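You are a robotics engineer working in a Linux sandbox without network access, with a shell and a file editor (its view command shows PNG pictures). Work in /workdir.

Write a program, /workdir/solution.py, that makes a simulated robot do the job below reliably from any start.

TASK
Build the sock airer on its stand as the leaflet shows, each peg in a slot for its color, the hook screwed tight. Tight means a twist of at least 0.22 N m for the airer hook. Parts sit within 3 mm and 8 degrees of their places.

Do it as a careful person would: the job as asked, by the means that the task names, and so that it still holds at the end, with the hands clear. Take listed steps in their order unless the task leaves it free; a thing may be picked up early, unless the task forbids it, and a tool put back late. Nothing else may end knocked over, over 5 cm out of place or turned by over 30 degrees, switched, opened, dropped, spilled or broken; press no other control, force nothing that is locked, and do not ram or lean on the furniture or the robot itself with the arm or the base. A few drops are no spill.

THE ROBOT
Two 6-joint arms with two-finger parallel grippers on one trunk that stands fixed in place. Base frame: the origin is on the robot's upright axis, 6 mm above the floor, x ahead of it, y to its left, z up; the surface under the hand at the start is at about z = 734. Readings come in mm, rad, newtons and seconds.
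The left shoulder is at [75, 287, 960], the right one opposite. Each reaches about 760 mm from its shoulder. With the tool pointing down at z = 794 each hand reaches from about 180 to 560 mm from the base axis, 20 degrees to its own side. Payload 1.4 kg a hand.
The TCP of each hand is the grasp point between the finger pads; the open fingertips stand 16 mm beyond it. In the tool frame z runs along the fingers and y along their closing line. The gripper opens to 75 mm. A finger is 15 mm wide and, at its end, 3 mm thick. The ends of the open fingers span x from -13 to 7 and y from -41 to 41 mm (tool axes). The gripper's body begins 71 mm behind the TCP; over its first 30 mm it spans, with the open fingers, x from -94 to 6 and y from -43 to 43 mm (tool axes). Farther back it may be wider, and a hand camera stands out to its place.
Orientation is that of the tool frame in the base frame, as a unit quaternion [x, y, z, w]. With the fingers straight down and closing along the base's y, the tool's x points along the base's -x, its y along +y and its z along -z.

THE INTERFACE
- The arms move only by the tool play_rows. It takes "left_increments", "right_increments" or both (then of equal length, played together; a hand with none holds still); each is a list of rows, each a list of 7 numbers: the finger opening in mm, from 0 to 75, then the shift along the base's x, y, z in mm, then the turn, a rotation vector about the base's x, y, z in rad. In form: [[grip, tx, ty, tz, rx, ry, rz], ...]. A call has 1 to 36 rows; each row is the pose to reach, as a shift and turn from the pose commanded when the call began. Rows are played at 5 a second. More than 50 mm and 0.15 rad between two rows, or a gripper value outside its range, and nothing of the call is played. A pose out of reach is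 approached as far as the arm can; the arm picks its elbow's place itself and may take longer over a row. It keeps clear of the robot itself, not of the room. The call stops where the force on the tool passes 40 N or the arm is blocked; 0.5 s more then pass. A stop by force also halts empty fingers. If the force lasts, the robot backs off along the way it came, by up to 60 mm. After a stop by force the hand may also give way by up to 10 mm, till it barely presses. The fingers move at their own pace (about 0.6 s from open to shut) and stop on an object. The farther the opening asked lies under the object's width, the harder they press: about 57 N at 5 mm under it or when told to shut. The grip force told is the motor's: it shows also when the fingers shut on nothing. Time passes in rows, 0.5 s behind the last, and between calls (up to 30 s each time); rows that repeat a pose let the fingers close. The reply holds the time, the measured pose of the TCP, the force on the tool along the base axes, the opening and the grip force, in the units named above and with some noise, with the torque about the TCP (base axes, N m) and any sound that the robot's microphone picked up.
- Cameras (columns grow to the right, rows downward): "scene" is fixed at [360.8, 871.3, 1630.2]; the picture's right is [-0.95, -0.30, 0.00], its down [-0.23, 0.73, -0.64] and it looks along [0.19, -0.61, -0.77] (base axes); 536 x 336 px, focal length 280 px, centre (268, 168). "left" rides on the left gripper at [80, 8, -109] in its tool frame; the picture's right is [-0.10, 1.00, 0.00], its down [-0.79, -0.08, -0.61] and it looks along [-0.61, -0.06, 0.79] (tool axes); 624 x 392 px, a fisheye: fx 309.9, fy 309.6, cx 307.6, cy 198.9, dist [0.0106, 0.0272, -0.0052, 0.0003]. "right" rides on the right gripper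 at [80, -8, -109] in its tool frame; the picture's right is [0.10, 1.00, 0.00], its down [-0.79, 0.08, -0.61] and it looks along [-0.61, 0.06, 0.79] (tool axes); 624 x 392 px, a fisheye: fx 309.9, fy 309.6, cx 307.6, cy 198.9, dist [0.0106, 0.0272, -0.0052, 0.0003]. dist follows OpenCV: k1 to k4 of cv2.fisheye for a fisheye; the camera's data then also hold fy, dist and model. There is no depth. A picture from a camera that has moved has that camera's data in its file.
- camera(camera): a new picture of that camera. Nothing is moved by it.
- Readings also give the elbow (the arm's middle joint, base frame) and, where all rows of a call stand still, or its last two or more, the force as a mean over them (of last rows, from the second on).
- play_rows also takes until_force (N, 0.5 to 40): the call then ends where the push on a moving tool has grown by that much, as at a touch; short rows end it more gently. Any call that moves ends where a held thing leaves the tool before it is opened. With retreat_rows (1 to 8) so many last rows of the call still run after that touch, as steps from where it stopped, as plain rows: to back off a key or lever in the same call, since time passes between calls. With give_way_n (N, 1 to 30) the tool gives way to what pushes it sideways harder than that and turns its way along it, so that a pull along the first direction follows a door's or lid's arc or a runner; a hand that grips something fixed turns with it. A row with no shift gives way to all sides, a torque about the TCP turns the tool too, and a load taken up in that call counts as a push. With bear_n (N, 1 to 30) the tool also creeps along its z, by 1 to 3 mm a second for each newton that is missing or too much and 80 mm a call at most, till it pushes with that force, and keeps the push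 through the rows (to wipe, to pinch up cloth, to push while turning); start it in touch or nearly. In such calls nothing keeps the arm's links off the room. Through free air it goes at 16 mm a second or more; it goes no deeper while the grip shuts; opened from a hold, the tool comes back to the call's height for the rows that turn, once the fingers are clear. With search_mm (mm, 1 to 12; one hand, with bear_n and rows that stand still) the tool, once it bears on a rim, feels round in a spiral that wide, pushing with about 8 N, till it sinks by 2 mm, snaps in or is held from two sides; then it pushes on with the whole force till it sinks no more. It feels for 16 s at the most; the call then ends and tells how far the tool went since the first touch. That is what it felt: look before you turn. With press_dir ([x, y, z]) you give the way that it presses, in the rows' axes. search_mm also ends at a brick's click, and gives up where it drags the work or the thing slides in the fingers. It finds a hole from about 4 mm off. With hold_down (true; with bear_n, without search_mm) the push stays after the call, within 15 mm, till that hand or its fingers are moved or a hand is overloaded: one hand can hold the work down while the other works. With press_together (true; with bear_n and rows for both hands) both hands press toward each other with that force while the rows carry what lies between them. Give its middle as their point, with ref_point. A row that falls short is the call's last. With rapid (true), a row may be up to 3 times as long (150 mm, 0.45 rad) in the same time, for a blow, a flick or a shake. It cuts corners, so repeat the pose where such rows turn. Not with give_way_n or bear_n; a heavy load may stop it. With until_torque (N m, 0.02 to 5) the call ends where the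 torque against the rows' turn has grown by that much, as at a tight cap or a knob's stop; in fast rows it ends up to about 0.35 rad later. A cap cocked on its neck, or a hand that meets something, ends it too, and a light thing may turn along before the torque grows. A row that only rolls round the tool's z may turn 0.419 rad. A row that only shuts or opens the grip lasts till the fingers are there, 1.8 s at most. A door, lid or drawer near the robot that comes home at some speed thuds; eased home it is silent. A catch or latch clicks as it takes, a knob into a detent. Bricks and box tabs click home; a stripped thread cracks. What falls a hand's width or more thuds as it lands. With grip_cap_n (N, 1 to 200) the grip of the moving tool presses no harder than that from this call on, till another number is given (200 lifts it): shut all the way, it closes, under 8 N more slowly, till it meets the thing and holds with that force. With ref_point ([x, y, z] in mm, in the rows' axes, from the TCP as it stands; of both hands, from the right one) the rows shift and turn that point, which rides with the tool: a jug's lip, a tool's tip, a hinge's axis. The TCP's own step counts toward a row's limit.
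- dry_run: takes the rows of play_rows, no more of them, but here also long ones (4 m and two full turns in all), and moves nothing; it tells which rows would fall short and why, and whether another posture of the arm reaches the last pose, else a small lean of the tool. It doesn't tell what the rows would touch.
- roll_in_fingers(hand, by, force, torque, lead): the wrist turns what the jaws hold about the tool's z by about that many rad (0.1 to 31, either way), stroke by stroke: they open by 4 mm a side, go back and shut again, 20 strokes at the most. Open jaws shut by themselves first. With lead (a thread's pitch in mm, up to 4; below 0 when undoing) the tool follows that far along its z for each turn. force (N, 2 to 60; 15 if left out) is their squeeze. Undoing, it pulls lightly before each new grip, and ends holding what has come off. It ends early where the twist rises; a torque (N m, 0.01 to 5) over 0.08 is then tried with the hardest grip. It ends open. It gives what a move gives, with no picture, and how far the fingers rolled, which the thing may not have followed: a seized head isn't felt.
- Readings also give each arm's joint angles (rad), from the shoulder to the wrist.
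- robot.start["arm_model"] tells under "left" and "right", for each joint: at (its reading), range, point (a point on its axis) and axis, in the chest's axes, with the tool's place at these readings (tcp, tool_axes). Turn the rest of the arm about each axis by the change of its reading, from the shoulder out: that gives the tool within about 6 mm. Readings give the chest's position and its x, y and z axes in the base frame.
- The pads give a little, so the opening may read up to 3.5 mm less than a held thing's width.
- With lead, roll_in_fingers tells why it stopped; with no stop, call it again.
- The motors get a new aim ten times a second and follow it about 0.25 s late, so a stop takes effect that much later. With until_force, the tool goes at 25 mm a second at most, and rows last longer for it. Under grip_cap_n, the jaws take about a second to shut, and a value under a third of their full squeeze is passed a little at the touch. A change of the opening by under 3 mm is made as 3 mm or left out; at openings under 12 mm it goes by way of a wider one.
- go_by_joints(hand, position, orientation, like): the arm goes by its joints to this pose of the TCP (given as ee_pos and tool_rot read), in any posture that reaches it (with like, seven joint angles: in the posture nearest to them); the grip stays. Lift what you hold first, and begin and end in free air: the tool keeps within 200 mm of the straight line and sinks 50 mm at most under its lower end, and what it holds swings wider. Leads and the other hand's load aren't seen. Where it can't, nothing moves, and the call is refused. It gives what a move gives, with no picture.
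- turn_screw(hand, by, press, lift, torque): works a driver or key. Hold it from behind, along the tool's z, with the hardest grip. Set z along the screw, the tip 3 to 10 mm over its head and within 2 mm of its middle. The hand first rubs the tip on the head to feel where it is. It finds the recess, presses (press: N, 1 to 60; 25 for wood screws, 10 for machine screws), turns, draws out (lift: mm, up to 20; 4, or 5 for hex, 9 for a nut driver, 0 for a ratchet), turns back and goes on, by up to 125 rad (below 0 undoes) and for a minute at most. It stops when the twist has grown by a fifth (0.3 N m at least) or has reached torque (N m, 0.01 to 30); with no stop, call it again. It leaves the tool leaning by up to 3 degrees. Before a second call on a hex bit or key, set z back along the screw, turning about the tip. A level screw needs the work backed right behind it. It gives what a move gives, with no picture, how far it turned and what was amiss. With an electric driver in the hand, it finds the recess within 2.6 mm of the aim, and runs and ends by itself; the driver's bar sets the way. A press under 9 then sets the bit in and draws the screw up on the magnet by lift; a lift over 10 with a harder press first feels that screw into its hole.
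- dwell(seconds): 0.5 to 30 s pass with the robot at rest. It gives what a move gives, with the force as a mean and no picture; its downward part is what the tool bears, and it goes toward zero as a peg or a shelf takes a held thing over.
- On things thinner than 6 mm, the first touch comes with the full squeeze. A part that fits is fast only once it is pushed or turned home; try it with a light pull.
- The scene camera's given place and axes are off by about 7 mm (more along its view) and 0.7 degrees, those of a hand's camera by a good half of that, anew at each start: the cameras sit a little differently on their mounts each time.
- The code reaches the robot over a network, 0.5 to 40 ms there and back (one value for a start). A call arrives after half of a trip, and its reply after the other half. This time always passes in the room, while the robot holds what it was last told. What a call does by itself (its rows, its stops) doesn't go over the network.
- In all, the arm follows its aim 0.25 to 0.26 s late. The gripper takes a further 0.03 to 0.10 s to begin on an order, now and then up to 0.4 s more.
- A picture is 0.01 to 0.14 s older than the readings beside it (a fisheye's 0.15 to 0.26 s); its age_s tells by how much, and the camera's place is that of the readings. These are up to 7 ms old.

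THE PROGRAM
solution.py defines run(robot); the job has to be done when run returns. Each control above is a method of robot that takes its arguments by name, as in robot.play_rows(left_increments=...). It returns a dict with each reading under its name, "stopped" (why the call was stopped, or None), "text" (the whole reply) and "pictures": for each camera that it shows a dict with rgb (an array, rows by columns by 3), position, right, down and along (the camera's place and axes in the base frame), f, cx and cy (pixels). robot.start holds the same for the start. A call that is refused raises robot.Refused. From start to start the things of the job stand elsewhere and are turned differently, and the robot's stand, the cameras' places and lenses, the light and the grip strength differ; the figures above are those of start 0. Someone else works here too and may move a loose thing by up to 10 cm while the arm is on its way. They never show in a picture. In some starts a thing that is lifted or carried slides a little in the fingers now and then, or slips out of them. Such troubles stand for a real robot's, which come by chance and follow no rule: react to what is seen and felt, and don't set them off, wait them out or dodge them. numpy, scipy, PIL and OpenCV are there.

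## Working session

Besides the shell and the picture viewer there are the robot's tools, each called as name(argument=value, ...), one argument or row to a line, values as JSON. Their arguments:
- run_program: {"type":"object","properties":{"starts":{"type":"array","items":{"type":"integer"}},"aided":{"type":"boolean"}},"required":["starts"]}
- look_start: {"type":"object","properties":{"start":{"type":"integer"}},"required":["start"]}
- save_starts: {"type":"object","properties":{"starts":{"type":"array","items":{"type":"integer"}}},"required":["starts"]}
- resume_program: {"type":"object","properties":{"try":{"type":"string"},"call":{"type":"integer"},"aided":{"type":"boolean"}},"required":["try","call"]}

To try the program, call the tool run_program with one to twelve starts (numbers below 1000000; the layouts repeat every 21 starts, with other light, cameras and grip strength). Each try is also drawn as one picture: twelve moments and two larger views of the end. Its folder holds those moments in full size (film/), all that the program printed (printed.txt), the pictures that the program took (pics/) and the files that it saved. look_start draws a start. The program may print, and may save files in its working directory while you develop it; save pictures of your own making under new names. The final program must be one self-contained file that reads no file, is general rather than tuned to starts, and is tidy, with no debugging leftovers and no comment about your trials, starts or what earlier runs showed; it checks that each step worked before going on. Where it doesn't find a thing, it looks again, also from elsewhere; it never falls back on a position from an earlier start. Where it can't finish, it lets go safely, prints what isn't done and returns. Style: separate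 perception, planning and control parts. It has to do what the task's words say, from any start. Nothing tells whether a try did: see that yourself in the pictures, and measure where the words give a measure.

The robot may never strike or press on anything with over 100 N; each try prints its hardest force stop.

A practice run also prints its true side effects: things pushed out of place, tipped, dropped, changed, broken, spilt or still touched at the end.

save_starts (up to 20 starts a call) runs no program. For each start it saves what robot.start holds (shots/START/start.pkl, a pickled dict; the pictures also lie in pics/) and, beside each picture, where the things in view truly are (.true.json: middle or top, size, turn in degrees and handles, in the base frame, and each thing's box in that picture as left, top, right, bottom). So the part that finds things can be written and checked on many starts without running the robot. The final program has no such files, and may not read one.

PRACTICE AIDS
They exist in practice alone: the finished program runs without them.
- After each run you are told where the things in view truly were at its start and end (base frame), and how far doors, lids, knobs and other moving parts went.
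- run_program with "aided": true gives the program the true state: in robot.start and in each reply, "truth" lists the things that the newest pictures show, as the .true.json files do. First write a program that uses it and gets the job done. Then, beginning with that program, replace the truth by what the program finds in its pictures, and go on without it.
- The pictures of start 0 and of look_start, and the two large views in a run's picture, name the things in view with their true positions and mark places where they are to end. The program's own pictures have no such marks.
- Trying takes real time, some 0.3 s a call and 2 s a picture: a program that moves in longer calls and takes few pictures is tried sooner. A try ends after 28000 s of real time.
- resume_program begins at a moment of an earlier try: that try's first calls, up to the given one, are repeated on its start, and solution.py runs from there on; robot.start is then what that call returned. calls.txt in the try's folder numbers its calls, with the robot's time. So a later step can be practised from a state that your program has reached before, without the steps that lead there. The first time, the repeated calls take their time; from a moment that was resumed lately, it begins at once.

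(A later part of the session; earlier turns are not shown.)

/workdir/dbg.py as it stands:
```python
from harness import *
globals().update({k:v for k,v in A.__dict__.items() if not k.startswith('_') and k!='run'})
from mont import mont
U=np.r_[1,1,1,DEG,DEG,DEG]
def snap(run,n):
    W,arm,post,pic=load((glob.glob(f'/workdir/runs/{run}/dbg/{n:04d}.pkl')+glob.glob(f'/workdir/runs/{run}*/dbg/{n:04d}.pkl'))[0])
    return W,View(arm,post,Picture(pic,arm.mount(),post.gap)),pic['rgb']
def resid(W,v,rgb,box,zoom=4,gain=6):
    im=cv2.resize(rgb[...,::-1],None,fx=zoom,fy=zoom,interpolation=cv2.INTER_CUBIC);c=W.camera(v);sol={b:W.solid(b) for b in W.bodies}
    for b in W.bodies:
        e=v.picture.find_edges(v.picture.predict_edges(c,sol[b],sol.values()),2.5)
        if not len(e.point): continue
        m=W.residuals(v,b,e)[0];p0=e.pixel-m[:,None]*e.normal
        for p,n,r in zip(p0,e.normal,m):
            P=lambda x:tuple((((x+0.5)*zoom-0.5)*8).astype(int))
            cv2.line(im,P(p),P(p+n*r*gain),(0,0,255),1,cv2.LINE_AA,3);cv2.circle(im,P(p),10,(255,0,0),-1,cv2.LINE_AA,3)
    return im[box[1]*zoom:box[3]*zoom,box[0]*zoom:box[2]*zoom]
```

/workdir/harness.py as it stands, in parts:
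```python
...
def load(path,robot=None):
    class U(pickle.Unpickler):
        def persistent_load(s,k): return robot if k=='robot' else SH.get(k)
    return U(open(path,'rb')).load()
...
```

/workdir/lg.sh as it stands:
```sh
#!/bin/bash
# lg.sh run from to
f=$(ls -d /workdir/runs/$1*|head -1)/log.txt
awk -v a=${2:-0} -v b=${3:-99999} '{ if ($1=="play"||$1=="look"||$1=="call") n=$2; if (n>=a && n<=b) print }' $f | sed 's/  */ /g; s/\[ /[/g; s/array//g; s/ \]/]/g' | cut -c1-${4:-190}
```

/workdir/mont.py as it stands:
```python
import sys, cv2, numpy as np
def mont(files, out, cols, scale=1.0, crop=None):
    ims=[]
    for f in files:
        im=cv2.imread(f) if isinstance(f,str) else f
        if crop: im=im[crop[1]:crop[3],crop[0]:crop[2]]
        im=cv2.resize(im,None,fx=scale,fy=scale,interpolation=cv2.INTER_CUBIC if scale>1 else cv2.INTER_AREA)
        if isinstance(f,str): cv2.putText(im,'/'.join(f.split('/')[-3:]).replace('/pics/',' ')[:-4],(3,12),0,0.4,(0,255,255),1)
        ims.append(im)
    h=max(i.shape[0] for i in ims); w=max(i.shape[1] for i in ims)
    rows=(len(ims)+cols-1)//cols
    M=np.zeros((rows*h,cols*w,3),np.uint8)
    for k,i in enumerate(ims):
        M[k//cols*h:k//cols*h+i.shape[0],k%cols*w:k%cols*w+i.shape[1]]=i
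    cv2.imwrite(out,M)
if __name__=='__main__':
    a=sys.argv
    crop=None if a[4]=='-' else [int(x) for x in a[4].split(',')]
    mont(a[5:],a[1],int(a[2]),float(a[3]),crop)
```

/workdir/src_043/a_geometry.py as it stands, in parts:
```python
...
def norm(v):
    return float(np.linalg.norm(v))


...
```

View /workdir/v/m.png

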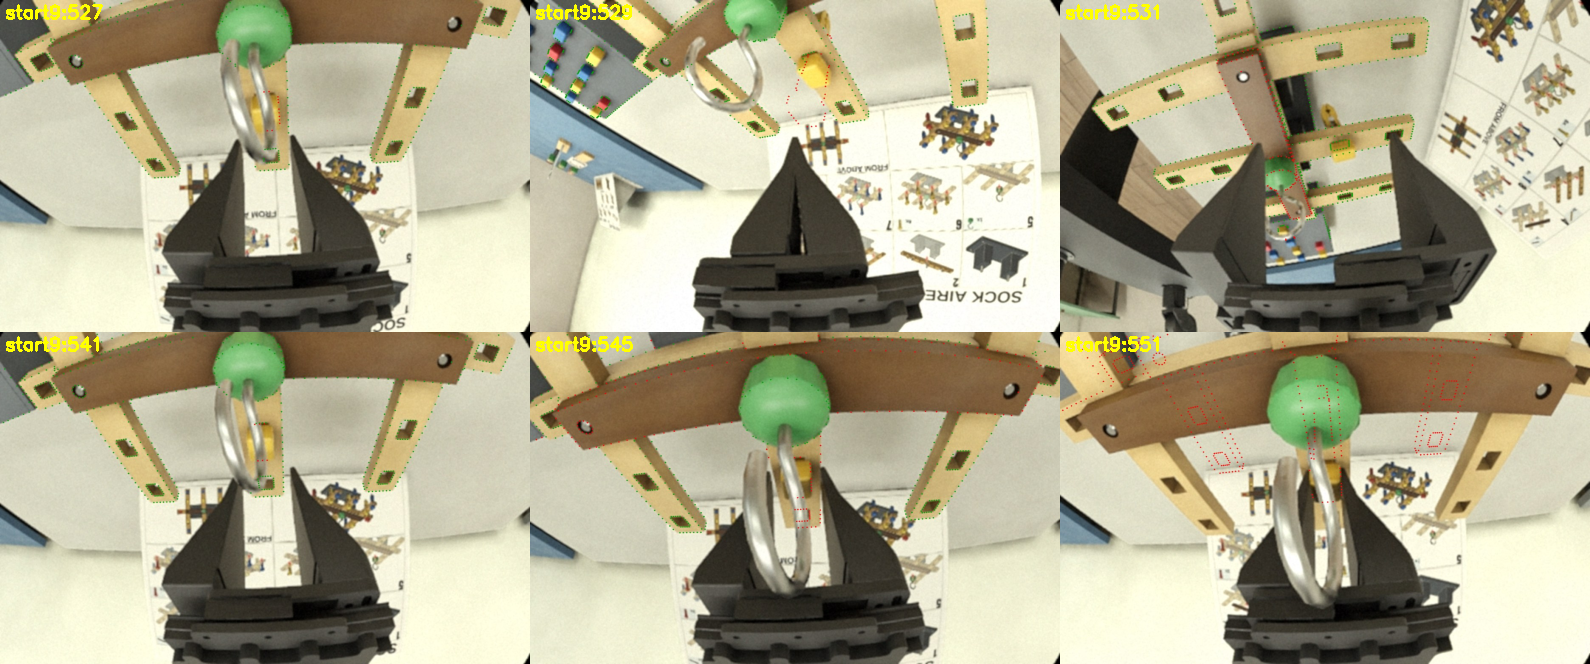

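```bash
cd /workdir && for k in 1 7 13 17 20; do echo == $k; awk '/the hook screwed/{f=1} f' runs/043_start$k/log.txt | grep "^left\|^seat\|^wigg\|PRINT" | awk '/^left/{printf "L%s@%d ",$2,$4} /^seat/{gsub(/[][]/," ");printf "s%s| ",$4} /^wigg/{printf "w "} /PRINT/{printf "<%s> ",$2}'; echo; grep inspected runs/043_start$k/log.txt | sed 's/[][]/ /g' | awk '{printf "%s%s ", ($2=="True"?"":"F"), $5}'; echo; done
```

```text
== 1
<522> L0.7@16 s5.4| s0.2| L-6.9@13 s0.2| L-4.9@11 s0.5| L-3.2@10 s0.4| L-3.1@13 s0.4| L-0.6@9 s0.8| <736> L-0.7@6 s14.1| s0.1| L-7.5@10 s0.7| L44.1@7 L-11.9@9 s0.6| <903> L-9.2@12 s-0.2| L-3.8@9 s0.6| L-9.6@11 s0.2| <1025> L-3.0@10 s0.6| L-8.0@13 s0.2| <1099> <1113> 
11.8 12. 12.5 10.6 12.1 14. 12.4 11.5 12.1 12.2 11. 11.9 13.4 12.4 
== 7
<460> L0.8@11 s6.2| w w s-0.2| L-3.0@15 s0.5| L-6.3@17 s0.2| L-2.4@10 s0.5| L-12.7@10 s0.6| L-2.6@13 s0.8| L-4.4@12 s0.5| <737> L-4.3@12 s0.3| L-8.2@10 s0.1| L-12.2@9 s0.8| L-7.5@12 s0.2| L-7.6@10 s0.7| L-10.7@10 s-0.2| <972> L-6.6@11 s0.4| L-8.0@11 s-0.2| <1059> <1073> 
11.5 12.6 12.8 12.1 12.2 14.4 10.9 11.2 12.4 12.1 11.3 11.9 13.7 12.6 
== 13
<562> L-9.5@14 s0.7| L1.4@3 s34.7| s-0.1| L-6.9@9 s0.5| L-2.0@10 s0.4| L-4.4@17 s-0.2| L-5.2@13 s0.6| L-7.9@9 s0.2| L-5.0@11 s0.1| <872> L-5.7@2 s27.2| s13.5| <921> L-8.0@13 s0.2| w w L7.4@23 s14.3| L1.3@5 s28.1| s-0.| L-0.4@6 s25.5| s-0.1| L-7.6@12 s-0.2| L-7.3@9 s0.8| L43.9@7 L-12.5@9 s0.3| <1224> L-10.2@10 s0.1| L1.0@17 s-0.5| L-7.6@9 s0.| <1330> <1345> 
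10.7 10.9 12.5 11.6 11.1 13. 10.8 11.4 11.1 11. 11.9 10.8 14.5 10.6 
== 17
<485> L-1.2@13 s12.8| <529> L49.3@9 L-3.4@13 s-0.2| L-4.6@16 s0.3| L-7.1@12 s12.6| <663> L-5.1@12 s12.5| <709> L-4.9@12 s0.2| L-3.8@17 s0.7| L-4.3@22 s0.6| L-6.6@19 s0.3| <840> L-7.6@10 s0.| L-11.7@11 s-0.| L-9.9@12 s0.3| L-7.7@14 s0.6| L-6.7@15 s0.7| L-8.6@9 s0.3| <1033> L-6.2@11 s-0.3| L-9.7@11 s0.3| <1106> <1122> 
12.6 11.5 11.7 11.7 11.7 13.6 10.8 11.7 11.8 11.5 11.4 11.2 13.6 11.8 
== 20
<459> L-3.2@11 s0.5| L-3.4@14 s0.5| L-1.9@14 s0.4| L-4.4@10 s0.6| L-5.7@17 s0.3| L-5.4@13 s0.5| <670> L-11.5@11 s0.7| L-8.1@10 s0.7| L-8.0@11 s0.6| L-8.5@9 s0.4| L-10.8@15 s0.3| L-8.5@10 s0.3| <877> L-6.6@9 s0.1| L0.2@11 s0.8| L-7.3@15 s0.3| <976> <989> 
12.2 11.4 12.4 11.5 12.3 13.7 11.8 12.9 12.2 12.3 11.8 11.2 13.7 11.8 
```

```bash
cd /workdir && cat src/b_shapes.py | sed -n 1,175p
```

```text
# =============================================================================
# The kit. Sizes are those of a kit of scale 1; the scale is measured at run time.
# =============================================================================

TABLE, WOOD, BROWN, DARK, STEEL, YELLOW, BLUE, RED, GREEN = range(9)


def corners(lo, hi):
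    return np.array(list(itertools.product(*zip(lo, hi))), float)


def ring(radius, z, sides=12):
    a = np.arange(sides) * 2 * math.pi / sides
    return np.c_[radius * np.cos(a), radius * np.sin(a), np.full(sides, z)]


class Shape:
    """Convex pieces for hiding and collisions, and edge samples for fitting pictures.

    An edge sample is a row: point, tangent, the two face normals, rounding radius (-1: a hole's rim), material.
    """

    def __init__(self):
        self.pieces, self.planes, self.material, self.edges = [], [], [], []

    def solid(self, points, material):
        hull = ConvexHull(points)
        self.pieces.append(hull.points)
        self.planes.append(np.unique(hull.equations.round(6) + 0.0, axis=0))
        self.material.append(material)
        return hull

    def edge(self, a, b, face_a, face_b, material, radius=0.0, spacing=4.0):
        a, b = np.array(a, float), np.array(b, float)
        count = int(max(1, min(40, round(norm(b - a) / spacing))))
        inset = radius * (np.array(face_a) + face_b)
        for t in (np.arange(count) + 1) / (count + 1):
            self.edges.append([*(a + t * (b - a) - inset), *unit(b - a), *face_a, *face_b, radius, material])

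    def outline(self, points, material, radius=0.0, spacing=4.0):
        hull = ConvexHull(points)
        normals = hull.equations[:, :3]
        for i, (triangle, neighbours) in enumerate(zip(hull.simplices, hull.neighbors)):
            for k, j in enumerate(neighbours):
                if i < j and normals[i] @ normals[j] < 0.9995:
                    a, b = hull.points[np.delete(triangle, k)]
                    trim = radius * unit(b - a)
                    self.edge(a + trim, b - trim, normals[i], normals[j], material, radius, spacing)

    def add(self, points, material, radius=0.0, spacing=4.0):
        self.solid(points, material)
        self.outline(points, material, radius, spacing)

    def slotted_strip(self, length, height, slots):
        half, side, (sx, sy) = length / 2, STRIP_WIDTH / 2, np.array(SLOT) / 2
        self.outline(corners((-half, -side, 0), (half, side, height)), WOOD)
        cuts = [-half] + [x + d for x in slots for d in (-sx, sx)] + [half]
        for a, b in zip(cuts[::2], cuts[1::2]):
            self.solid(corners((a, -sy, 0), (b, sy, height)), WOOD)
        for s in (-1, 1):
            self.solid(corners((-half, s * sy, 0), (half, s * side, height)), WOOD)
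            for x in slots:
                self.edge((x - sx, s * sy, height), (x + sx, s * sy, height), Z, -s * Y, WOOD, spacing=3.5)
                self.edge((x + s * sx, -sy, height), (x + s * sx, sy, height), Z, -s * X, WOOD, spacing=2.5)

    def hole(self, x, z, radius, material, up=1):
        for out in ring(1, 0):
            self.edges.append([*(radius * out + (x, 0, z)), -out[1], out[0], 0, *(up * Z), *-out, -1.0, material])

    def pin(self, x, bottom, top):
        self.solid(corners((x - PIN_RADIUS, -PIN_RADIUS, bottom), (x + PIN_RADIUS, PIN_RADIUS, top)), STEEL)

    def boxes(self):
        return [(piece.min(0), piece.max(0)) for piece in self.pieces]

    def filling(self, count=250):
        """Points spread through what is made of the first piece's material."""
        points = np.random.default_rng(0).uniform(self.low, self.high, (20 * count, 3))
        planes = self.planes[self.material == self.material[0]]
        return points[(planes[..., :3] @ points.T + planes[..., 3:] < 0).all(1).any(0)][:count]

    def done(self, *bounds):
        """Bounds are the few boxes that the arms keep clear of."""
        most = max(map(len, self.planes))
        self.planes = np.array([p[np.arange(most) % len(p)] for p in self.planes])
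        self.low, self.high = np.vstack(self.pieces).min(0), np.vstack(self.pieces).max(0)
        self.bounds = np.array(bounds or [(self.low, self.high)], float)
        self.material, self.edges = np.array(self.material), np.array(self.edges, float).reshape(-1, 14)
        return self


STRIP_WIDTH, SLOT, PIN_RADIUS = 28.0, (18.0, 12.2), 4.0
BAR_LENGTH, BAR_HEIGHT, INNER_SLOT, OUTER_SLOT = 270.0, 12.0, 60.0, 115.0
SPINE_LENGTH, SPINE_HEIGHT, SPINE_BLOCKS, END_SLOT, NOTCH_PITCH, NOTCH_WIDTH = 336.0, 14.0, 22.0, 148.0, 100.0, 29.4
SIDE_PIN_TOP, STUD_TOP = 36.0, 47.0
COVER_LENGTH, COVER_HEIGHT = 228.0, 10.0
POST_PITCH, POST_TOP, POST_PIN_TOP = 50.0, 75.0, 97.0
RACK_SIZE, RACK_PITCH = (216.0, 200.0, 66.0), (54.0, 50.0)
RACK_PEGS = ((YELLOW, BLUE, YELLOW, BLUE), (BLUE, RED, BLUE, YELLOW), (YELLOW, BLUE, YELLOW, BLUE), (None, None, RED, YELLOW))
CAP, PEG_NECK, PEG_REACH = (22.0, 16.0, 14.0), 13.7, 61.0
KNOB_RADIUS, KNOB_HEIGHT, KNOB_TOP, WIRE_RADIUS = 15.15, 15.9, 20.7, 2.0
WIRE = np.array([(0, 0, 22), (0, 0, 33)] + [(16 * math.cos(a), 0, 55 + 16 * math.sin(a)) for a in np.linspace(-35, 190, 8) * DEG])


def make_bar():
    shape = Shape()
    shape.slotted_strip(BAR_LENGTH, BAR_HEIGHT, (-OUTER_SLOT, -INNER_SLOT, INNER_SLOT, OUTER_SLOT))
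    shape.hole(0, BAR_HEIGHT, 4.5, WOOD)
    return shape.done()


def make_spine():
    shape, side = Shape(), STRIP_WIDTH / 2
    shape.slotted_strip(SPINE_LENGTH, SPINE_HEIGHT, (-END_SLOT, END_SLOT))
    for s in (-1, 1):
        for a, b in ((NOTCH_WIDTH / 2, NOTCH_PITCH - NOTCH_WIDTH / 2), (NOTCH_PITCH + NOTCH_WIDTH / 2, 124)):
            shape.add(corners((s * a, -side, SPINE_HEIGHT), (s * b, side, SPINE_BLOCKS)), WOOD, spacing=6)
        shape.hole(s * POST_PITCH, SPINE_BLOCKS, 4.4, WOOD)
        shape.pin(s * NOTCH_PITCH, SPINE_HEIGHT, SIDE_PIN_TOP)
    shape.pin(0, SPINE_HEIGHT, STUD_TOP)
    return shape.done(((-SPINE_LENGTH / 2, -side, 0), (SPINE_LENGTH / 2, side, SPINE_HEIGHT)),
                      *[box for box in shape.boxes() if box[0][2] == SPINE_HEIGHT])


def make_cover():
    shape = Shape()
    shape.add(corners((-COVER_LENGTH / 2, -STRIP_WIDTH / 2, 0), (COVER_LENGTH / 2, STRIP_WIDTH / 2, COVER_HEIGHT)), BROWN)
    for x in (-NOTCH_PITCH, 0, NOTCH_PITCH):
        shape.hole(x, COVER_HEIGHT, 4.5, BROWN)
    return shape.done()


def make_stand():
    shape = Shape()
    shape.add(corners((-85, -40, 0), (85, 40, 10)), DARK, 1.0, 7)
    for x in (-POST_PITCH, POST_PITCH):
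        shape.add(corners((x - 15, -25, 0), (x + 15, 25, POST_TOP)), DARK, 1.0, 5)
        shape.pin(x, POST_TOP, POST_PIN_TOP)
    return shape.done(*shape.boxes())


def make_rack():
    shape, (x, y, z) = Shape(), np.array(RACK_SIZE) * (0.5, 0.5, 1)
    shape.add(corners((-x, -y, z - 10), (x, y, z)), DARK, spacing=10)
    for s in (-1, 1):
        shape.add(corners((s * x, -y, 0), (s * (x - 8), y, z - 10)), DARK, spacing=14)
    return shape.done()


def make_peg(colour):
    """Its origin is under the cap, where it rests on a slot."""
    shape, (x, y, z) = Shape(), np.array(CAP) * (0.5, 0.5, 1)
    shape.add(corners((-x, -y, 0), (x, y, z)), colour, 2.0, 3.5)
    shape.add(corners((-8.4, -5.6, -PEG_NECK), (8.4, 5.6, 0)), colour)
    for profile in (((8, PEG_NECK), (6.2, 32)), ((6.2, 32), (7.3, 38), (7.3, 51), (3.4, PEG_REACH))):
        shape.add([(a * half, b * 5, -depth) for half, depth in profile for a in (-1, 1) for b in (-1, 1)], colour)
    return shape.done(shape.boxes()[0], ((-8, -5, -PEG_REACH), (8, 5, 0)))


def make_hook():
    """Its origin is in the knob's open face; the loop lies in the x-z plane."""
    shape = Shape()
    shape.add(np.r_[ring(KNOB_RADIUS, 0), ring(KNOB_RADIUS, KNOB_HEIGHT), ring(10.7, KNOB_TOP)], GREEN, spacing=3.5)
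    shape.hole(0, 0, 4.2, GREEN, up=-1)
    blob = WIRE_RADIUS * np.r_[np.eye(3), -np.eye(3)]
    for a, b in zip(WIRE[:-1], WIRE[1:]):
        shape.solid(np.r_[a + blob, b + blob], STEEL)
    loop = [((-x, -1.5, bottom), (x, 1.5, top)) for x, bottom, top in ((7, KNOB_TOP, 72), (12.5, 42, 68), (17, 47, 62))]
    return shape.done(((-12.5, -12.5, 0), (12.5, 12.5, KNOB_TOP)), *loop)


BAR, SPINE, COVER, STAND, RACK, HOOK = make_bar(), make_spine(), make_cover(), make_stand(), make_rack(), make_hook()
PEGS = {colour: make_peg(colour) for colour in (YELLOW, BLUE, RED)}
RACK_SLOTS = [(np.array([(i - 1.5) * RACK_PITCH[0], (j - 1.5) * RACK_PITCH[1], RACK_SIZE[2]]), colour)
              for j, row in enumerate(RACK_PEGS) for i, colour in enumerate(row) if colour]
```

```bash
cd /workdir && cat src/d_pictures.py; sed -n '/^class Support/,/^class Body/p' src/e_world.py; sed -n '/    def fit(/,$p' src/e_world.py
```

```text
# =============================================================================
# Perception 1: pictures, and the edges in them that a model of the scene predicts.
# =============================================================================

# Colours of top faces against a white table, by material.
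COLOURS = np.array([(1.0, 1.0, 1.0), (0.98, 0.84, 0.52), (0.56, 0.37, 0.24), (0.40, 0.41, 0.47), (0.7, 0.7, 0.7),
                    (1.0, 0.88, 0.33), (0.26, 0.45, 0.80), (0.76, 0.22, 0.18), (0.36, 0.68, 0.43)])
GAMMA = 1.7
SIDE_SHADE = 0.68
LIGHTNESS_WEIGHT = 0.55


def features(rgb):
    """Log lightness, yellowness and redness."""
    r, g, b = np.moveaxis(np.maximum(rgb, 0) + 0.05, -1, 0)
    return np.stack([LIGHTNESS_WEIGHT * np.log((r + g + b) / 3), np.log((r + g) / (2 * b)), np.log(r / g)], -1)


class Lens:
    def __init__(self, data):
        self.f = np.array([data['f'], data.get('fy', data['f'])])
        self.centre = np.array([data['cx'], data['cy']])
        self.k = np.array(data['dist'])
        self.size = np.array(data['rgb'].shape[1::-1])

    def bend(self, t):
        k, t2 = self.k, t * t
        return (t * (1 + t2 * (k[0] + t2 * (k[1] + t2 * (k[2] + t2 * k[3])))),
                1 + t2 * (3 * k[0] + t2 * (5 * k[1] + t2 * (7 * k[2] + 9 * t2 * k[3]))))

    def project(self, p):
        r = np.hypot(p[..., 0], p[..., 1]) + 1e-9
        return self.centre + self.f * p[..., :2] * (self.bend(np.arctan2(r, p[..., 2]))[0] / r)[..., None]

    def jacobian(self, p):
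        """Pixels per mm along the camera's axes: (n, 2, 3)."""
        return np.stack([self.project(p + 0.05 * e) - self.project(p - 0.05 * e) for e in np.eye(3)], -1) * 10

    def rays(self, uv):
        xy = (np.asarray(uv, float) - self.centre) / self.f
        r = np.linalg.norm(xy, axis=-1) + 1e-9
        t = r.copy()
        for _ in range(5):
            value, slope = self.bend(t)
            t = t - (value - r) / slope
        return np.concatenate([xy * (np.sin(t) / r)[..., None], np.cos(t)[..., None]], -1)


def cast(solids, origin, rays):
    """First hits of rays on (shape, pose, scale) solids: distance, material, how far the face looks up."""
    depth = np.full(len(rays), np.inf)
    material = np.full(len(rays), TABLE)
    up = np.ones(len(rays))
    for shape, t, scale in solids:
        o = (origin - t[:3, 3]) @ t[:3, :3] / scale
        d = rays @ t[:3, :3] / scale + 1e-12
        a, b = (shape.low - o) / d, (shape.high - o) / d
        near = np.flatnonzero(np.maximum(np.minimum(a, b).max(1), 0) < np.maximum(a, b).min(1))
        if not len(near):
            continue
        normals = shape.planes[..., :3]
        rate = np.einsum('skc,nc->nsk', normals, d[near]) + 1e-12
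        crossing = -(normals @ o + shape.planes[..., 3]) / rate
        entries = np.where(rate < 0, crossing, -np.inf)
        enter = entries.max(2)
        enter[(enter > np.where(rate > 0, crossing, np.inf).min(2)) | (enter < 0)] = np.inf
        rows, piece = np.arange(len(near)), enter.argmin(1)
        closer = enter[rows, piece] < depth[near]
        rows, piece, near = rows[closer], piece[closer], near[closer]
        depth[near], material[near] = enter[rows, piece], shape.material[piece]
        up[near] = np.abs(normals[piece, entries[rows, piece].argmax(1)] @ t[2, :3])
    return depth, material, up


@dataclass
class Edges:
    """Edge samples of one body in one picture. Point and tangent are in the body's frame."""
    point: np.ndarray
    tangent: np.ndarray
    pixel: np.ndarray
    normal: np.ndarray
    rounding: np.ndarray
    contrast: np.ndarray

    def pick(self, keep):
        return Edges(*(values[keep] for values in vars(self).values()))


class Picture:
    def __init__(self, data, mount, gap):
        self.lens = Lens(data)
        rgb = data['rgb'].astype(np.float32)
        self.mask_gripper(mount, gap)
        some = rgb[::4, ::4][self.free[::4, ::4]]
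        paleness = some.min(1)
        low, high = np.percentile(paleness, (65, 95))
        self.rgb = rgb / np.median(some[(paleness >= low) & (paleness <= high)], axis=0).astype(np.float32)
        self.light = self.rgb ** GAMMA
        self.features = features(cv2.GaussianBlur(self.rgb, (0, 0), 0.6)).astype(np.float32)

    def mask_gripper(self, mount, gap, margin=2):
        width, height = self.lens.size
        hidden = np.zeros((height, width), np.uint8)
        rail = self.lens.project(apply(inv(mount), np.linspace((8, -64, -59), (8, 64, -59), 12)))
        outlines = [self.lens.project(apply(inv(mount), finger_outline(side, gap))) for side in (-1, 1)]
        for outline in outlines + [np.r_[rail, [(rail[-1, 0], height), (rail[0, 0], height)]]]:
            cv2.fillPoly(hidden, [outline.round().astype(np.int32)], 1)
        v, u = np.mgrid[:height, :width]
        in_lens = np.hypot(u - self.lens.centre[0], v - self.lens.centre[1]) < 1.12 * self.lens.f[0]
        self.free = in_lens & (cv2.dilate(hidden, np.ones((2 * margin + 1,) * 2, np.uint8)) == 0)

    def is_free(self, uv):
        inside = np.all((uv > 2) & (uv < self.lens.size - 3), axis=-1)
        u, v = np.moveaxis(np.where(inside[..., None], uv, 0).round().astype(int), -1, 0)
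        return inside & self.free[v, u]

    @staticmethod
    def sample(image, uv):
        return cv2.remap(image, uv.astype(np.float32), None, cv2.INTER_LINEAR, borderMode=cv2.BORDER_REPLICATE)

    def predict_edges(self, camera, solid, solids):
        """The edges of a body that show from this camera pose, with the contrast to expect across them."""
        shape, t, scale = solid
        e = shape.edges
        to_camera = inv(camera) @ t
        p = apply(to_camera, e[:, :3] * scale)
        tangent, face_a, face_b = (e[:, k:k + 3] @ to_camera[:3, :3].T for k in (3, 6, 9))
        view = unit(p)
        front_a, front_b = -(face_a * view).sum(1), -(face_b * view).sum(1)
        is_hole, radius = e[:, 12] < 0, np.maximum(e[:, 12], 0)
        crease = (front_a > 0) & (front_b > 0)
        keep = np.where(is_hole, front_a > 0.25, np.maximum(front_a, front_b) > 0.02) & ~(crease & (radius > 0))
        keep &= (view[:, 2] > 0.3) & (np.abs((tangent * view).sum(1)) < 0.97) & self.is_free(self.lens.project(p))
        index = np.flatnonzero(keep)
        p, tangent, face_a, face_b, view, is_hole, radius = (
            v[index] for v in (p, tangent, face_a, face_b, view, is_hole, radius))
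        across = unit(np.cross(tangent, view))
        across *= np.where((across * (face_a + face_b)).sum(1) < 0, -1, 1)[:, None]
        jacobian = self.lens.jacobian(p)
        along = unit(np.einsum('nij,nj->ni', jacobian, tangent))
        normal = np.c_[-along[:, 1], along[:, 0]]
        gain = np.einsum('ni,nij,nj->n', normal, jacobian, across)
        normal *= np.sign(gain)[:, None]
        rounding = np.abs(gain) * radius * scale
        pixel = self.lens.project(p) + normal * rounding[:, None]

        distance = np.linalg.norm(p, axis=1)
        offsets = np.stack([-1.6 - 0.5 * rounding, 1.6 + 0.5 * rounding, 0 * rounding - 0.05], 1)
        rays = self.lens.rays(pixel[:, None] + offsets[..., None] * normal[:, None]).reshape(-1, 3)
        depth, material, up = (v.reshape(-1, 3) for v in cast(solids, camera[:3, 3], rays @ camera[:3, :3].T))
        colour = COLOURS[material[:, :2]] * (SIDE_SHADE + (1 - SIDE_SHADE) * up[:, :2])[..., None]
        contrast = features(colour[:, 1]) - features(colour[:, 0])
        inward = np.sign(np.einsum('ni,nij,nj->n', normal, jacobian, face_b))
        contrast[is_hole] = np.outer(inward[is_hole], (-0.4, 0, 0))
        seen = (depth[:, 2] > distance - 2.5 - 3 * radius) & (depth[:, :2].min(1) > distance - 14)
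        seen &= (material[:, :2] != STEEL).all(1) & (material[:, :2] == e[index, 13:14]).any(1)
        seen &= np.linalg.norm(contrast, axis=1) > 0.1
        return Edges(e[index, :3], e[index, 3:6], pixel, normal, rounding, contrast).pick(seen)

    def find_edges(self, edges, reach):
        """Moves each predicted edge onto the best step of the expected kind within `reach` pixels."""
        if not len(edges.point):
            return edges
        steps = np.arange(-2 * int(reach + 3.5), 2 * int(reach + 3.5) + 1) / 2
        uv = edges.pixel[:, None] + steps[:, None] * edges.normal[:, None]
        size = np.linalg.norm(edges.contrast, axis=1)
        profile = np.einsum('nkc,nc->nk', self.sample(self.features, uv), edges.contrast / size[:, None])
        rise = np.zeros_like(profile)
        rise[:, 2:-2] = (profile[:, 4:] - profile[:, :-4]) / size[:, None]
        peak = (rise >= np.roll(rise, 1, 1)) & (rise > np.roll(rise, -1, 1)) & (rise > 0.22) & (np.abs(steps) <= reach)
        score = np.where(peak & self.is_free(uv), np.minimum(rise, 0.8) * np.exp(-0.7 * (steps / reach) ** 2), 0)
        best = score.argmax(1)
        found = score.max(1) > 0
        edges, offset = edges.pick(found), steps[best[found]]
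        if not len(offset):
            return edges
        near = np.arange(-4, 5) / 2
        for _ in range(2):
            rgb = self.sample(self.light, edges.pixel[:, None] + (offset[:, None] + near)[..., None] * edges.normal[:, None])
            step = rgb[:, -2:].mean(1) - rgb[:, :2].mean(1)
            slope = np.maximum(np.einsum('nkc,nc->nk', np.diff(rgb, axis=1), step), 0) ** 2 + 1e-12
            offset = offset + slope @ (near[1:] - 0.25) / slope.sum(1)
        edges.pixel = edges.pixel + offset[:, None] * edges.normal
        return edges


class Support:
    """How many edges of a body should show in a picture, and what share of them does; also for its crosswise edges alone."""
    count: int = 0
    share: float = 0.0
    cross_count: int = 0
    cross_share: float = 0.0

    @staticmethod
    def of(expected, found):
        cross, cross_found = (int((np.abs(edges.tangent[:, 0]) < 0.7).sum()) for edges in (expected, found))
        return Support(len(expected.point), len(found.point) / len(expected.point), cross, cross_found / max(cross, 1))

    @staticmethod
    def pooled(supports):
        count, cross = sum(s.count for s in supports), sum(s.cross_count for s in supports)
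        return Support(count, sum(s.count * s.share for s in supports) / max(count, 1),
                       cross, sum(s.cross_count * s.cross_share for s in supports) / max(cross, 1))

    @property
    def good(self):
        return self.share > 0.55 and (self.cross_share > 0.45 or self.cross_count < 5)
    def fit(self, view, bodies=None, reaches=(7, 3.5, 2)):
        """Fits the model's edges to a picture. A body that doesn't show as expected is left out."""
        bodies = list(self.bodies if bodies is None else bodies)
        prior, picture = self.x.copy(), view.picture
        while True:
            for reach in reaches:
                camera, solids = self.camera(view), {body: self.solid(body) for body in self.bodies}
                expected = {body: picture.predict_edges(camera, solids[body], solids.values()) for body in bodies}
                expected = {body: edges for body, edges in expected.items() if len(edges.point) >= 6}
                matches = {body: picture.find_edges(edges, reach) for body, edges in expected.items()}
                information = self.solve(view, matches, prior, [max(PIXEL_SIGMA, reach / k) for k in (2.5, 4, 7)])
            for body, edges in matches.items():
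                view.support[body] = Support.of(expected[body], edges.pick(np.abs(self.residuals(view, body, edges)[0]) < 1.2))
            bodies = [body for body in matches if view.support[body].share > 0.4]
            if len(bodies) == len(matches):
                return self.commit(information)
            self.set_state(prior.copy())

    def save(self):
        return self.x.copy(), self.cov.copy(), [(body, body.parent, body.local) for body in self.bodies]

    def restore(self, saved):
        x, cov, places = saved
        self.set_state(x.copy())
        self.cov = cov.copy()
        self.bodies = [body for body, _, _ in places]
        for body, parent, local in places:
            body.parent, body.local = parent, local

    def start_over(self):
        """Keeps the estimates as starting values but forgets how sure they were."""
        sigma = np.r_[self.sigma, np.zeros(len(self.x) - len(self.sigma))]
        for body in self.bodies:
            sigma[body.block] = body.sigma
        self.cov = np.diag(sigma ** 2)

    def anchor(self, body):
        """Pins the frame to the table and to a body that doesn't move."""
        information = np.zeros_like(self.cov)
        for k, sigma in ((self.HEIGHT, 0.01), (body.block.start, 0.01), (body.block.start + 1, 0.01), (body.block.start + 5, 1e-4)):
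            information[k, k] = sigma ** -2
        self.commit(information)


@dataclass
class Support:
    """How many edges of a body should show in a picture, and what share of them does; also for its crosswise edges alone."""
    count: int = 0
    share: float = 0.0
    cross_count: int = 0
    cross_share: float = 0.0

    @staticmethod
    def of(expected, found):
        cross, cross_found = (int((np.abs(edges.tangent[:, 0]) < 0.7).sum()) for edges in (expected, found))
        return Support(len(expected.point), len(found.point) / len(expected.point), cross, cross_found / max(cross, 1))

    @staticmethod
    def pooled(supports):
        count, cross = sum(s.count for s in supports), sum(s.cross_count for s in supports)
        return Support(count, sum(s.count * s.share for s in supports) / max(count, 1),
                       cross, sum(s.cross_count * s.cross_share for s in supports) / max(cross, 1))

    @property
    def good(self):
        return self.share > 0.55 and (self.cross_share > 0.45 or self.cross_count < 5)
```

```bash
cd /workdir && cat t51.py; cat > t70.py <<'E'
from dbg import *
run=sys.argv[1];xy=np.array([float(x) for x in sys.argv[2:4]]);last=None
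for f in sorted(glob.glob(f'runs/{run}/dbg/*.pkl')):
    n=int(f[-8:-4])
    if n<int(sys.argv[4]): continue
    W,arm,post,pic=load(f);T=pic['truth'];T=T.get('things',[]) if isinstance(T,dict) else T
    for t in T:
        if 'hanging peg' in t['name'] and norm(np.array(t['centre'][:2])-xy)<8:
            if last is None or abs(t['centre'][2]-last)>0.3: print(n,t['centre'],t.get('tilt'));last=t['centre'][2]
E
python3 t70.py 043_start7 536 252 500; ./lg.sh 043_start7 545 585 200 | grep -v "^ truth" | cut -c1-120 | grep -A14 "^entry" | head -24
```

```text
"""crops about the peg nearest the tool: size run:n ..."""
from dbg import *
import sys
size=float(sys.argv[1]);ims=[]
for a in sys.argv[2:]:
    run,n=a.split(':');ov=n.endswith('o');n=int(n.rstrip('o'));W,v,rgb=snap(run+'/../'+run if 0 else run,n);c=W.camera(v);tool=W.tool(v.arm)
    b=min((b for b in W.bodies if b.name=='peg'),key=lambda b:norm((W.pose_of(b)-tool)[:2,3]));p=apply(W.pose_of(b),-Z*25 if isinstance(b.parent,Arm) else Z*10)
    s=apply(inv(c),p);uv=v.picture.lens.project(s);r=size/norm(s)*310/2
    k=390/(2*r);src=overlay(W,v,rgb,4) if ov else rgb[...,::-1];z=4 if ov else 1
    im=cv2.warpAffine(src,np.array([[k/z,0,195-k*uv[0]],[0,k/z,195-k*uv[1]]]),(390,390),flags=cv2.INTER_CUBIC);cv2.putText(im,a[4:],(3,14),0,0.5,(0,0,255),1);ims.append(im)
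mont(ims,'v/m.png',4)
545 [533.0, 251.0, 900.0] 1
547 [536.0, 251.0, 882.0] 1
560 [537.0, 252.0, 819.0] 5
entry -17.1 [-1.9 0.8]
 play 552 4 1.4s tool [522.5 253.9 889.7] f [2.2 0.1 -5.1] tw -0.04/0.02 F [-1.6 0.1 3.5] gap 14.4 
 play 553 4 1.3s tool [522.2 253.7 877.2] f [0.2 0.1 -5.6] tw -0.03/-0.00 F [1.1 0.5 4.8] gap 14.4 
 play 554 3 1.1s tool [522.6 253.2 865.] f [0.6 0. -6.6] tw -0.04/-0.00 F [0.4 1.3 4.8] gap 14.4 
 play 555 3 1.1s tool [522.9 253.1 855.4] f [1.6 0.1 -8.8] tw -0.01/0.06 F [-1.2 0.3 7.9] gap 14.4 
 play 556 4 1.4s tool [522.9 253.2 854.1] f [5. 0. -15.1] tw 0.02/0.01 F [-4.4 0.2 13.4] gap 14.4 
left -3.0 at 15.1 N
 play 557 5 1.5s tool [524. 253.4 855.5] f [0.1 -0.2 -1.9] tw -0.02/-0.01 F [0.1 -0.6 1.6] gap 14.4 
 play 558 3 1.3s tool [523.8 252.7 855.2] f [-0.3 -0. -1.1] tw -0.03/0.02 F [-0.7 -0.3 0.] gap 26.4 
 play 559 4 1.4s tool [524.3 252.8 886.7] f [-1.3 -0.1 1.6] tw 0.02/0.01 F [-0.1 0.8 -1.7] gap 26.4 
 look 560 l 0.75 cross:52/0.73/12/1.00 d1.1
seat [0.1 0. 0.5 0.3 0.1 -1.3]
route peg 1.5 [('left', '36', 'w15', ([-9.4, 0. , 19.6]), ([556.5, 63.7, 837.4]), 0.0)]
 play 561 21 6.1s tool [460.4 -90.5 858.4] f [0.1 -0.1 -0.3] tw -0.08/0.01 F [4.4 -3.5 0.1] gap 26.4 
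 look 562 l 0.78 peg:14/1.00/9/1.00 d0.8
--
entry -15.5 [-1.5 0.6]
```

```bash
cd /workdir && grep -n "^  look\|^seat\|PRINT" runs/043_start17/log.txt | grep -B1 "seat.* 12\.[0-9] " | cut -c1-80; grep "^  look" runs/043_start7/log.txt | tail -6 | cut -c1-40; python3 t51.py 70 043_start7:560 043_start7:560o 043_start7:547 043_start7:538 043_start17:527 043_start17:661 043_start17:707 043_start9:527 2>&1 | tail -1;  ls runs/043_start7/dbg | grep "05[2-4].*jpg" | tr '\n' ' '
```

```text
694:  look 527 l  0.87 cross:36/0.81/12/0.67 d1.4
696:seat [-1.9 -0.9 12.8  4.9 -2.9  3.8]
--
883:  look 661 l  0.86 cross:61/0.92/17/0.71 d0.8
885:seat [-0.6 -1.6 12.6  3.3  2.   0.5]
--
948:  look 707 l  0.86 cross:55/0.89/17/0.65 d1.9
950:seat [-1.  -2.5 12.5  0.3 -1.   2.4]
  look 1062 l  0.80 spine:88/0.49/35/0.3
  look 1064 l  0.76 
  look 1066 l  0.75 spine:83/0.51/30/0.4
  look 1068 l  0.79 cross:65/0.82/10/0.4
  look 1070 l  0.80 stand:34/0.62/23/0.4
  look 1073 r  0.77 
IndexError: list index out of range
0053.jpg 0534.jpg 0536.jpg 0539.jpg 0543.jpg 0545.jpg 0547.jpg 
```

```bash
cd /workdir && python3 t51.py 70 043_start7:560 043_start7:560o 043_start7:547 043_start7:534 043_start17:527 043_start17:661 043_start17:707 043_start9:527 2>&1 | tail -1
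```

```text
(no output)
```

View /workdir/v/m.png

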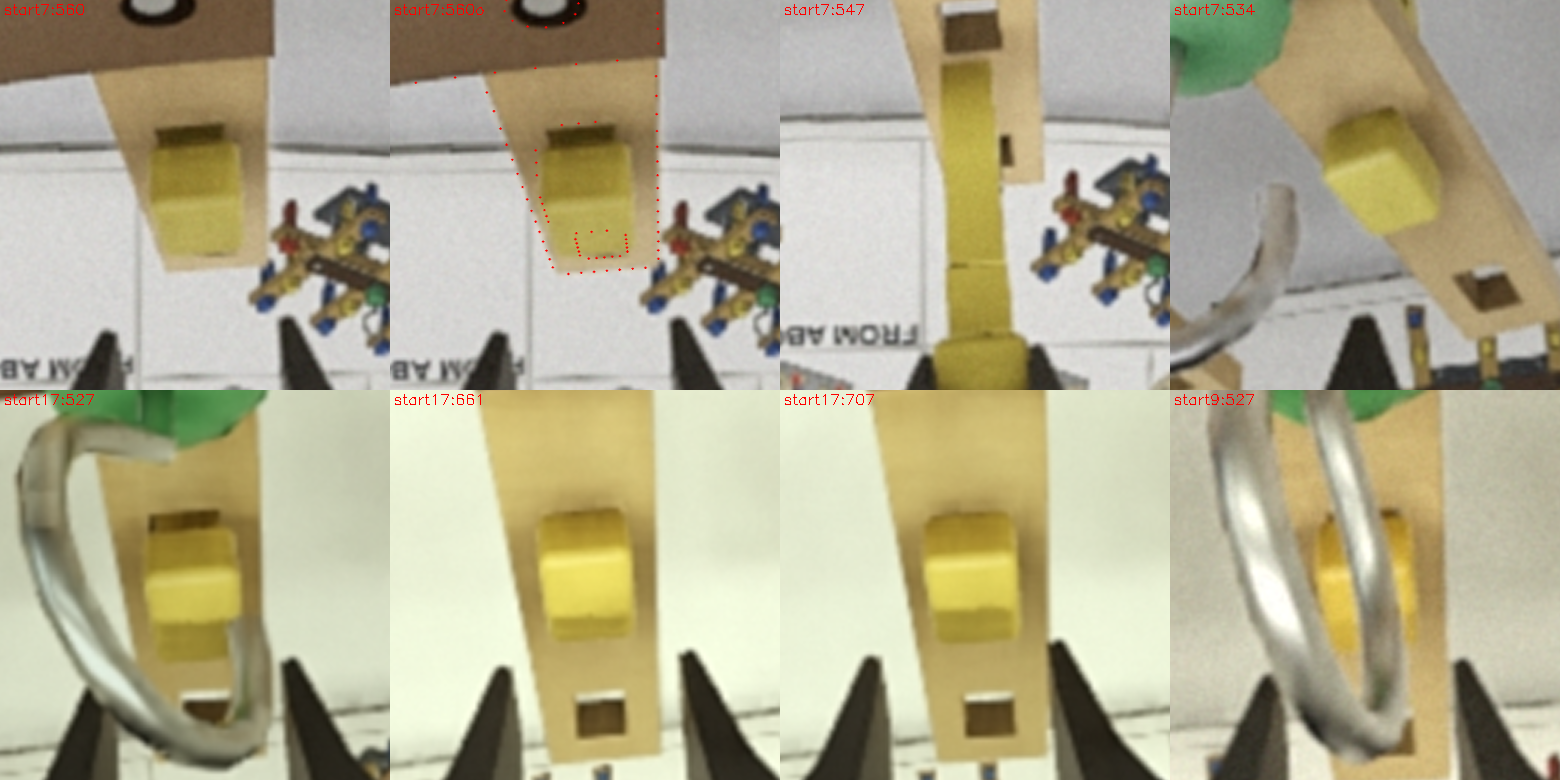

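```bash
cd /workdir && sed -n '1,/^class TopView/p' src/f_detect.py | grep -v "^$" | sed -n '/^def find_rack/,/^class\|^def /!p' | head -90; sed -n '/^class Traces/,$p' src/f_detect.py
```

```text
# =============================================================================
# Perception 3: finding things of which nothing is known yet.
# =============================================================================
def colour_masks(picture):
    _, yellowness, redness = np.moveaxis(picture.features, -1, 0)
    bright = picture.rgb.max(2) > 0.25
    masks = {YELLOW: (yellowness > 0.3) & (redness < 0.25) & (redness > -0.08),
             BLUE: (yellowness < -0.27) & (redness < -0.12),
             RED: redness > 0.42,
             GREEN: (redness < -0.25) & (yellowness > -0.15)}
    return {colour: mask & picture.free & (bright | (colour == GREEN)) for colour, mask in masks.items()}
def blobs(picture, camera, height, colours, sizes, usable=True):
    """Patches of a colour whose size, at this height, is within the given range: colour, pixel, place."""
    found, masks = [], colour_masks(picture)
    for colour in colours:
        mask = cv2.morphologyEx((masks[colour] & usable).astype(np.uint8), cv2.MORPH_OPEN, np.ones((3, 3), np.uint8))
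        _, _, stats, centres = cv2.connectedComponentsWithStats(mask)
        for area, pixel in zip(stats[1:, 4], centres[1:]):
            ray = camera[:3, :3] @ picture.lens.rays(pixel)
            distance = (height - camera[2, 3]) / min(ray[2], -1e-3)
            if area >= 15 and sizes[0] < math.sqrt(area) * distance / picture.lens.f[0] < sizes[1]:
                found.append((colour, pixel, camera[:3, 3] + distance * ray))
    return found
    """For each pixel, how much it looks like table, wood, the brown strip, the dark stand or the green knob."""
    lightness, yellowness, redness = np.moveaxis(picture.features, -1, 0)
    def within(value, low, high, soft):
        return np.clip(np.minimum(value - low, high - value) / soft + 0.5, 0, 1)
    return {TABLE: within(lightness, -0.2, 1, 0.1) * within(yellowness, -0.13, 0.13, 0.08) * within(redness, -0.07, 0.07, 0.04),
            WOOD: within(lightness, -0.42, 1, 0.1) * within(yellowness, 0.2, 1.2, 0.1) * within(redness, 0.03, 0.27, 0.05),
            BROWN: within(lightness, -0.9, -0.2, 0.1) * within(yellowness, 0.15, 1.2, 0.1) * within(redness, 0.2, 0.7, 0.08),
            DARK: within(lightness, -2, -0.3, 0.1) * within(yellowness, -0.3, 0.12, 0.08) * within(redness, -0.14, 0.1, 0.05),
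            GREEN: within(yellowness, -0.15, 0.8, 0.1) * within(redness, -1.2, -0.22, 0.1)}
def silhouette(picture, camera, solids, skip=None):
    covered = np.zeros(picture.free.shape, np.uint8)
    for shape, t, scale in solids:
        for piece, material in zip(shape.pieces, shape.material):
            if material == skip:
                continue
            points = apply(inv(camera) @ t, scale * (piece if len(piece) > 8 else (piece[:, None] + piece).reshape(-1, 3) / 2))
            if points[:, 2].min() > 0:
                cv2.fillConvexPoly(covered, cv2.convexHull((8 * picture.lens.project(points)).round().astype(np.int32)), 1, shift=3)
    return covered
@dataclass
class Sight:
    """A picture, where it was taken from, and its pixels that no known thing covers."""
    picture: Picture
    camera: np.ndarray
    usable: np.ndarray
    @staticmethod
    def of(world, view, without=()):
        camera = world.camera(view)
        covered = silhouette(view.picture, camera, [world.solid(body) for body in world.bodies if body not in without])
        return Sight(view.picture, camera, view.picture.free & (cv2.dilate(covered, np.ones((3, 3), np.uint8)) == 0))
    def pixels(self, points):
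        return self.picture.lens.project(apply(inv(self.camera), points))
    def shows(self, points):
        uv = self.pixels(points)
        free = self.picture.is_free(uv)
        u, v = np.moveaxis(np.where(free[..., None], uv, 0).round().astype(int), -1, 0)
        return free & self.usable[v, u]
    def likeness(self, solids, colour):
        """For each solid, how well its outline agrees with the patch of this colour that it lies on."""
        masks = [silhouette(self.picture, self.camera, [solid], STEEL) for solid in solids]
        x, y, w, h = cv2.boundingRect(np.bitwise_or.reduce(masks))
        window = np.s_[y:y + h, x:x + w]
        usable = self.usable[window]
        patch = colour_masks(self.picture)[colour][window] & usable
        masks = np.array([mask[window] > 0 for mask in masks]) & usable
        return ((masks & patch).sum((1, 2)) + 1) / ((masks | patch).sum((1, 2)) + 10)
    def wire_contrast(self, places, scale):
        """For each pose of the hook, how much a thin line stands out where its wire would be."""
        wire = scale * np.concatenate([np.linspace(a, b, 3, endpoint=False) for a, b in zip(WIRE[:-1], WIRE[1:])])
        points = np.array([apply(t, wire) for t in places])
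        across = unit(np.cross(np.gradient(points, axis=1), points - self.camera[:3, 3]))
        left, a, b, c, right = (self.picture.sample(self.picture.features, self.pixels(points + d * across))
                                for d in (-4.5, -1.1, 0, 1.1, 4.5))
        contrast = np.mean([np.minimum(*(np.linalg.norm(v - side, axis=-1) for side in (left, right))) for v in (a, b, c)], 0)
        contrast = np.clip(contrast - 0.7 * np.linalg.norm(left - right, axis=-1), 0, 0.1)
        return (np.sqrt(contrast) * self.shows(points)).mean(1)
    def hole_contrast(self, places, scale):
        """For each pose of the hook, whether the knob's hole shows dark where it should."""
        points = np.array([apply(t, scale * np.r_[ring(2, 0, 6), ring(9, 0, 6)]) for t in places])
        lightness = self.picture.sample(self.picture.features, self.pixels(points))[..., 0]
        facing = np.array([t[:3, 2] @ unit(t[:3, 3] - self.camera[:3, 3]) for t in places])
        darkness = np.median(lightness[:, 6:], axis=1) - lightness[:, :6].min(1)
        return np.clip(darkness - 0.12, -0.12, 0.12) * np.clip(3 * facing - 0.6, 0, 1)
def resting(shape, scale, r, xy):
    """The pose on the table with this attitude and with the first piece's middle over xy."""
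    points = scale * np.vstack(shape.pieces) @ r.T
    return pose(np.r_[xy - (scale * r @ shape.pieces[0].mean(0))[:2], -points[:, 2].min()], r)
class Traces:
    """Where over the table the pictures show a shape's colour that no known thing accounts for. Finds what lies anyhow."""

    def __init__(self, world, views, shape, top, area):
        self.shape, self.scale, self.floor, self.layers = shape, world.scale, world.table, []
        self.xy = top.xy[ndimage.find_objects(area.astype(int))[0]][::2, ::2]
        material, solids = shape.material[0], [world.solid(body) for body in world.bodies]
        for view in views:
            picture, camera = view.picture, world.camera(view)
            coloured = {**material_odds(picture), **colour_masks(picture)}[material] > 0.5
            rays = picture.lens.rays(np.dstack(np.indices(coloured.shape)[::-1])[::2, ::2]) @ camera[:3, :3].T
            depth, known, _ = (v.reshape(rays.shape[:2]) for v in cast(solids, camera[:3, 3], rays.reshape(-1, 3)))
            ground = camera[:3, 3] + rays * (camera[2, 3] - world.table) / np.maximum(-rays[..., 2:], 1e-2)
            explained = np.isin(known, [material, *LOOKS_LIKE.get(material, ())]) | np.isinf(depth) & ~area[top.cells(ground @ (1, 1j, 0))]
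            explained = cv2.resize(cv2.dilate(explained.astype(np.uint8), np.ones((3, 3), np.uint8)), coloured.shape[::-1])
            votes = np.where(coloured, explained == 0, -1.5) * picture.free
            self.layers.append((picture.lens, inv(camera), cv2.GaussianBlur(votes.astype(np.float32), (0, 0), 1.5),
                                np.minimum(depth, 1e4).astype(np.float32)))

    def votes(self, points):
        """For rows of points: by how many pictures each is borne out, less those that speak against it."""
        total = 0
        for lens, to_camera, votes, depth in self.layers:
            seen = apply(to_camera, points).astype(np.float32)
            uv = lens.project(seen).astype(np.float32)
            in_sight = np.linalg.norm(seen, axis=-1) < cv2.remap(depth, uv / 2, None, cv2.INTER_NEAREST)
            total = total + in_sight * cv2.remap(votes, uv, None, cv2.INTER_LINEAR)
        return np.where(points[..., 2] > self.floor, total, -len(self.layers))

    def clouds(self):
        """The points of each lump, the largest first."""
        points = np.array([np.dstack([self.xy, np.full(self.xy.shape[:2], self.floor + height)]) for height in range(4, 140, 5)])
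        votes = np.array([self.votes(level) for level in points])
        labels, count = ndimage.label(ndimage.binary_dilation(votes > 1.3))
        labels[votes <= 1.3] = 0
        weights = np.bincount(labels.ravel(), votes.ravel(), count + 1)[1:]
        return [points[labels == k + 1] for k in np.argsort(-weights) if weights[k] > 15]

    def poses(self, cloud, most=4):
        """The poses in which the shape fills a lump best, with their scores."""
        rng, filling = np.random.default_rng(0), self.scale * self.shape.filling()
        middle = filling.mean(0)
        own, lump = (np.linalg.eigh(np.cov(points.T))[1] for points in (filling, cloud))
        own, lump = own * np.linalg.det(own), lump * np.linalg.det(lump)
        own_spread = np.r_[6, 6, 10, np.minimum(0.5, 6 / np.linalg.norm(np.cross((filling - middle)[:, None], own.T), axis=-1).mean(0))]
        found = []
        for flip, roll in grid((0, math.pi), np.arange(4) * math.pi / 2).T:
            t, spread = pose(cloud.mean(0), lump @ rot(X * flip) @ rot(Z * roll)), own_spread
            for _ in range(14):
                steps = rng.normal(size=(100, 6)) * spread
                tried = t @ nudged(np.eye(4), steps) @ pose(-middle @ own, own.T)
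                scores = self.votes(filling @ tried[:, :3, :3].transpose(0, 2, 1) + tried[:, None, :3, 3]).mean(1)
                best = steps[np.argsort(-scores)[:12]]
                t, spread = t @ nudged(np.eye(4), best.mean(0)), 0.4 * spread + 0.6 * np.sqrt((best ** 2).mean(0))
            found.append((scores.max() / len(self.layers), t @ pose(-middle @ own, own.T)))
        return sorted(found, key=lambda one: -one[0])[:most]
```

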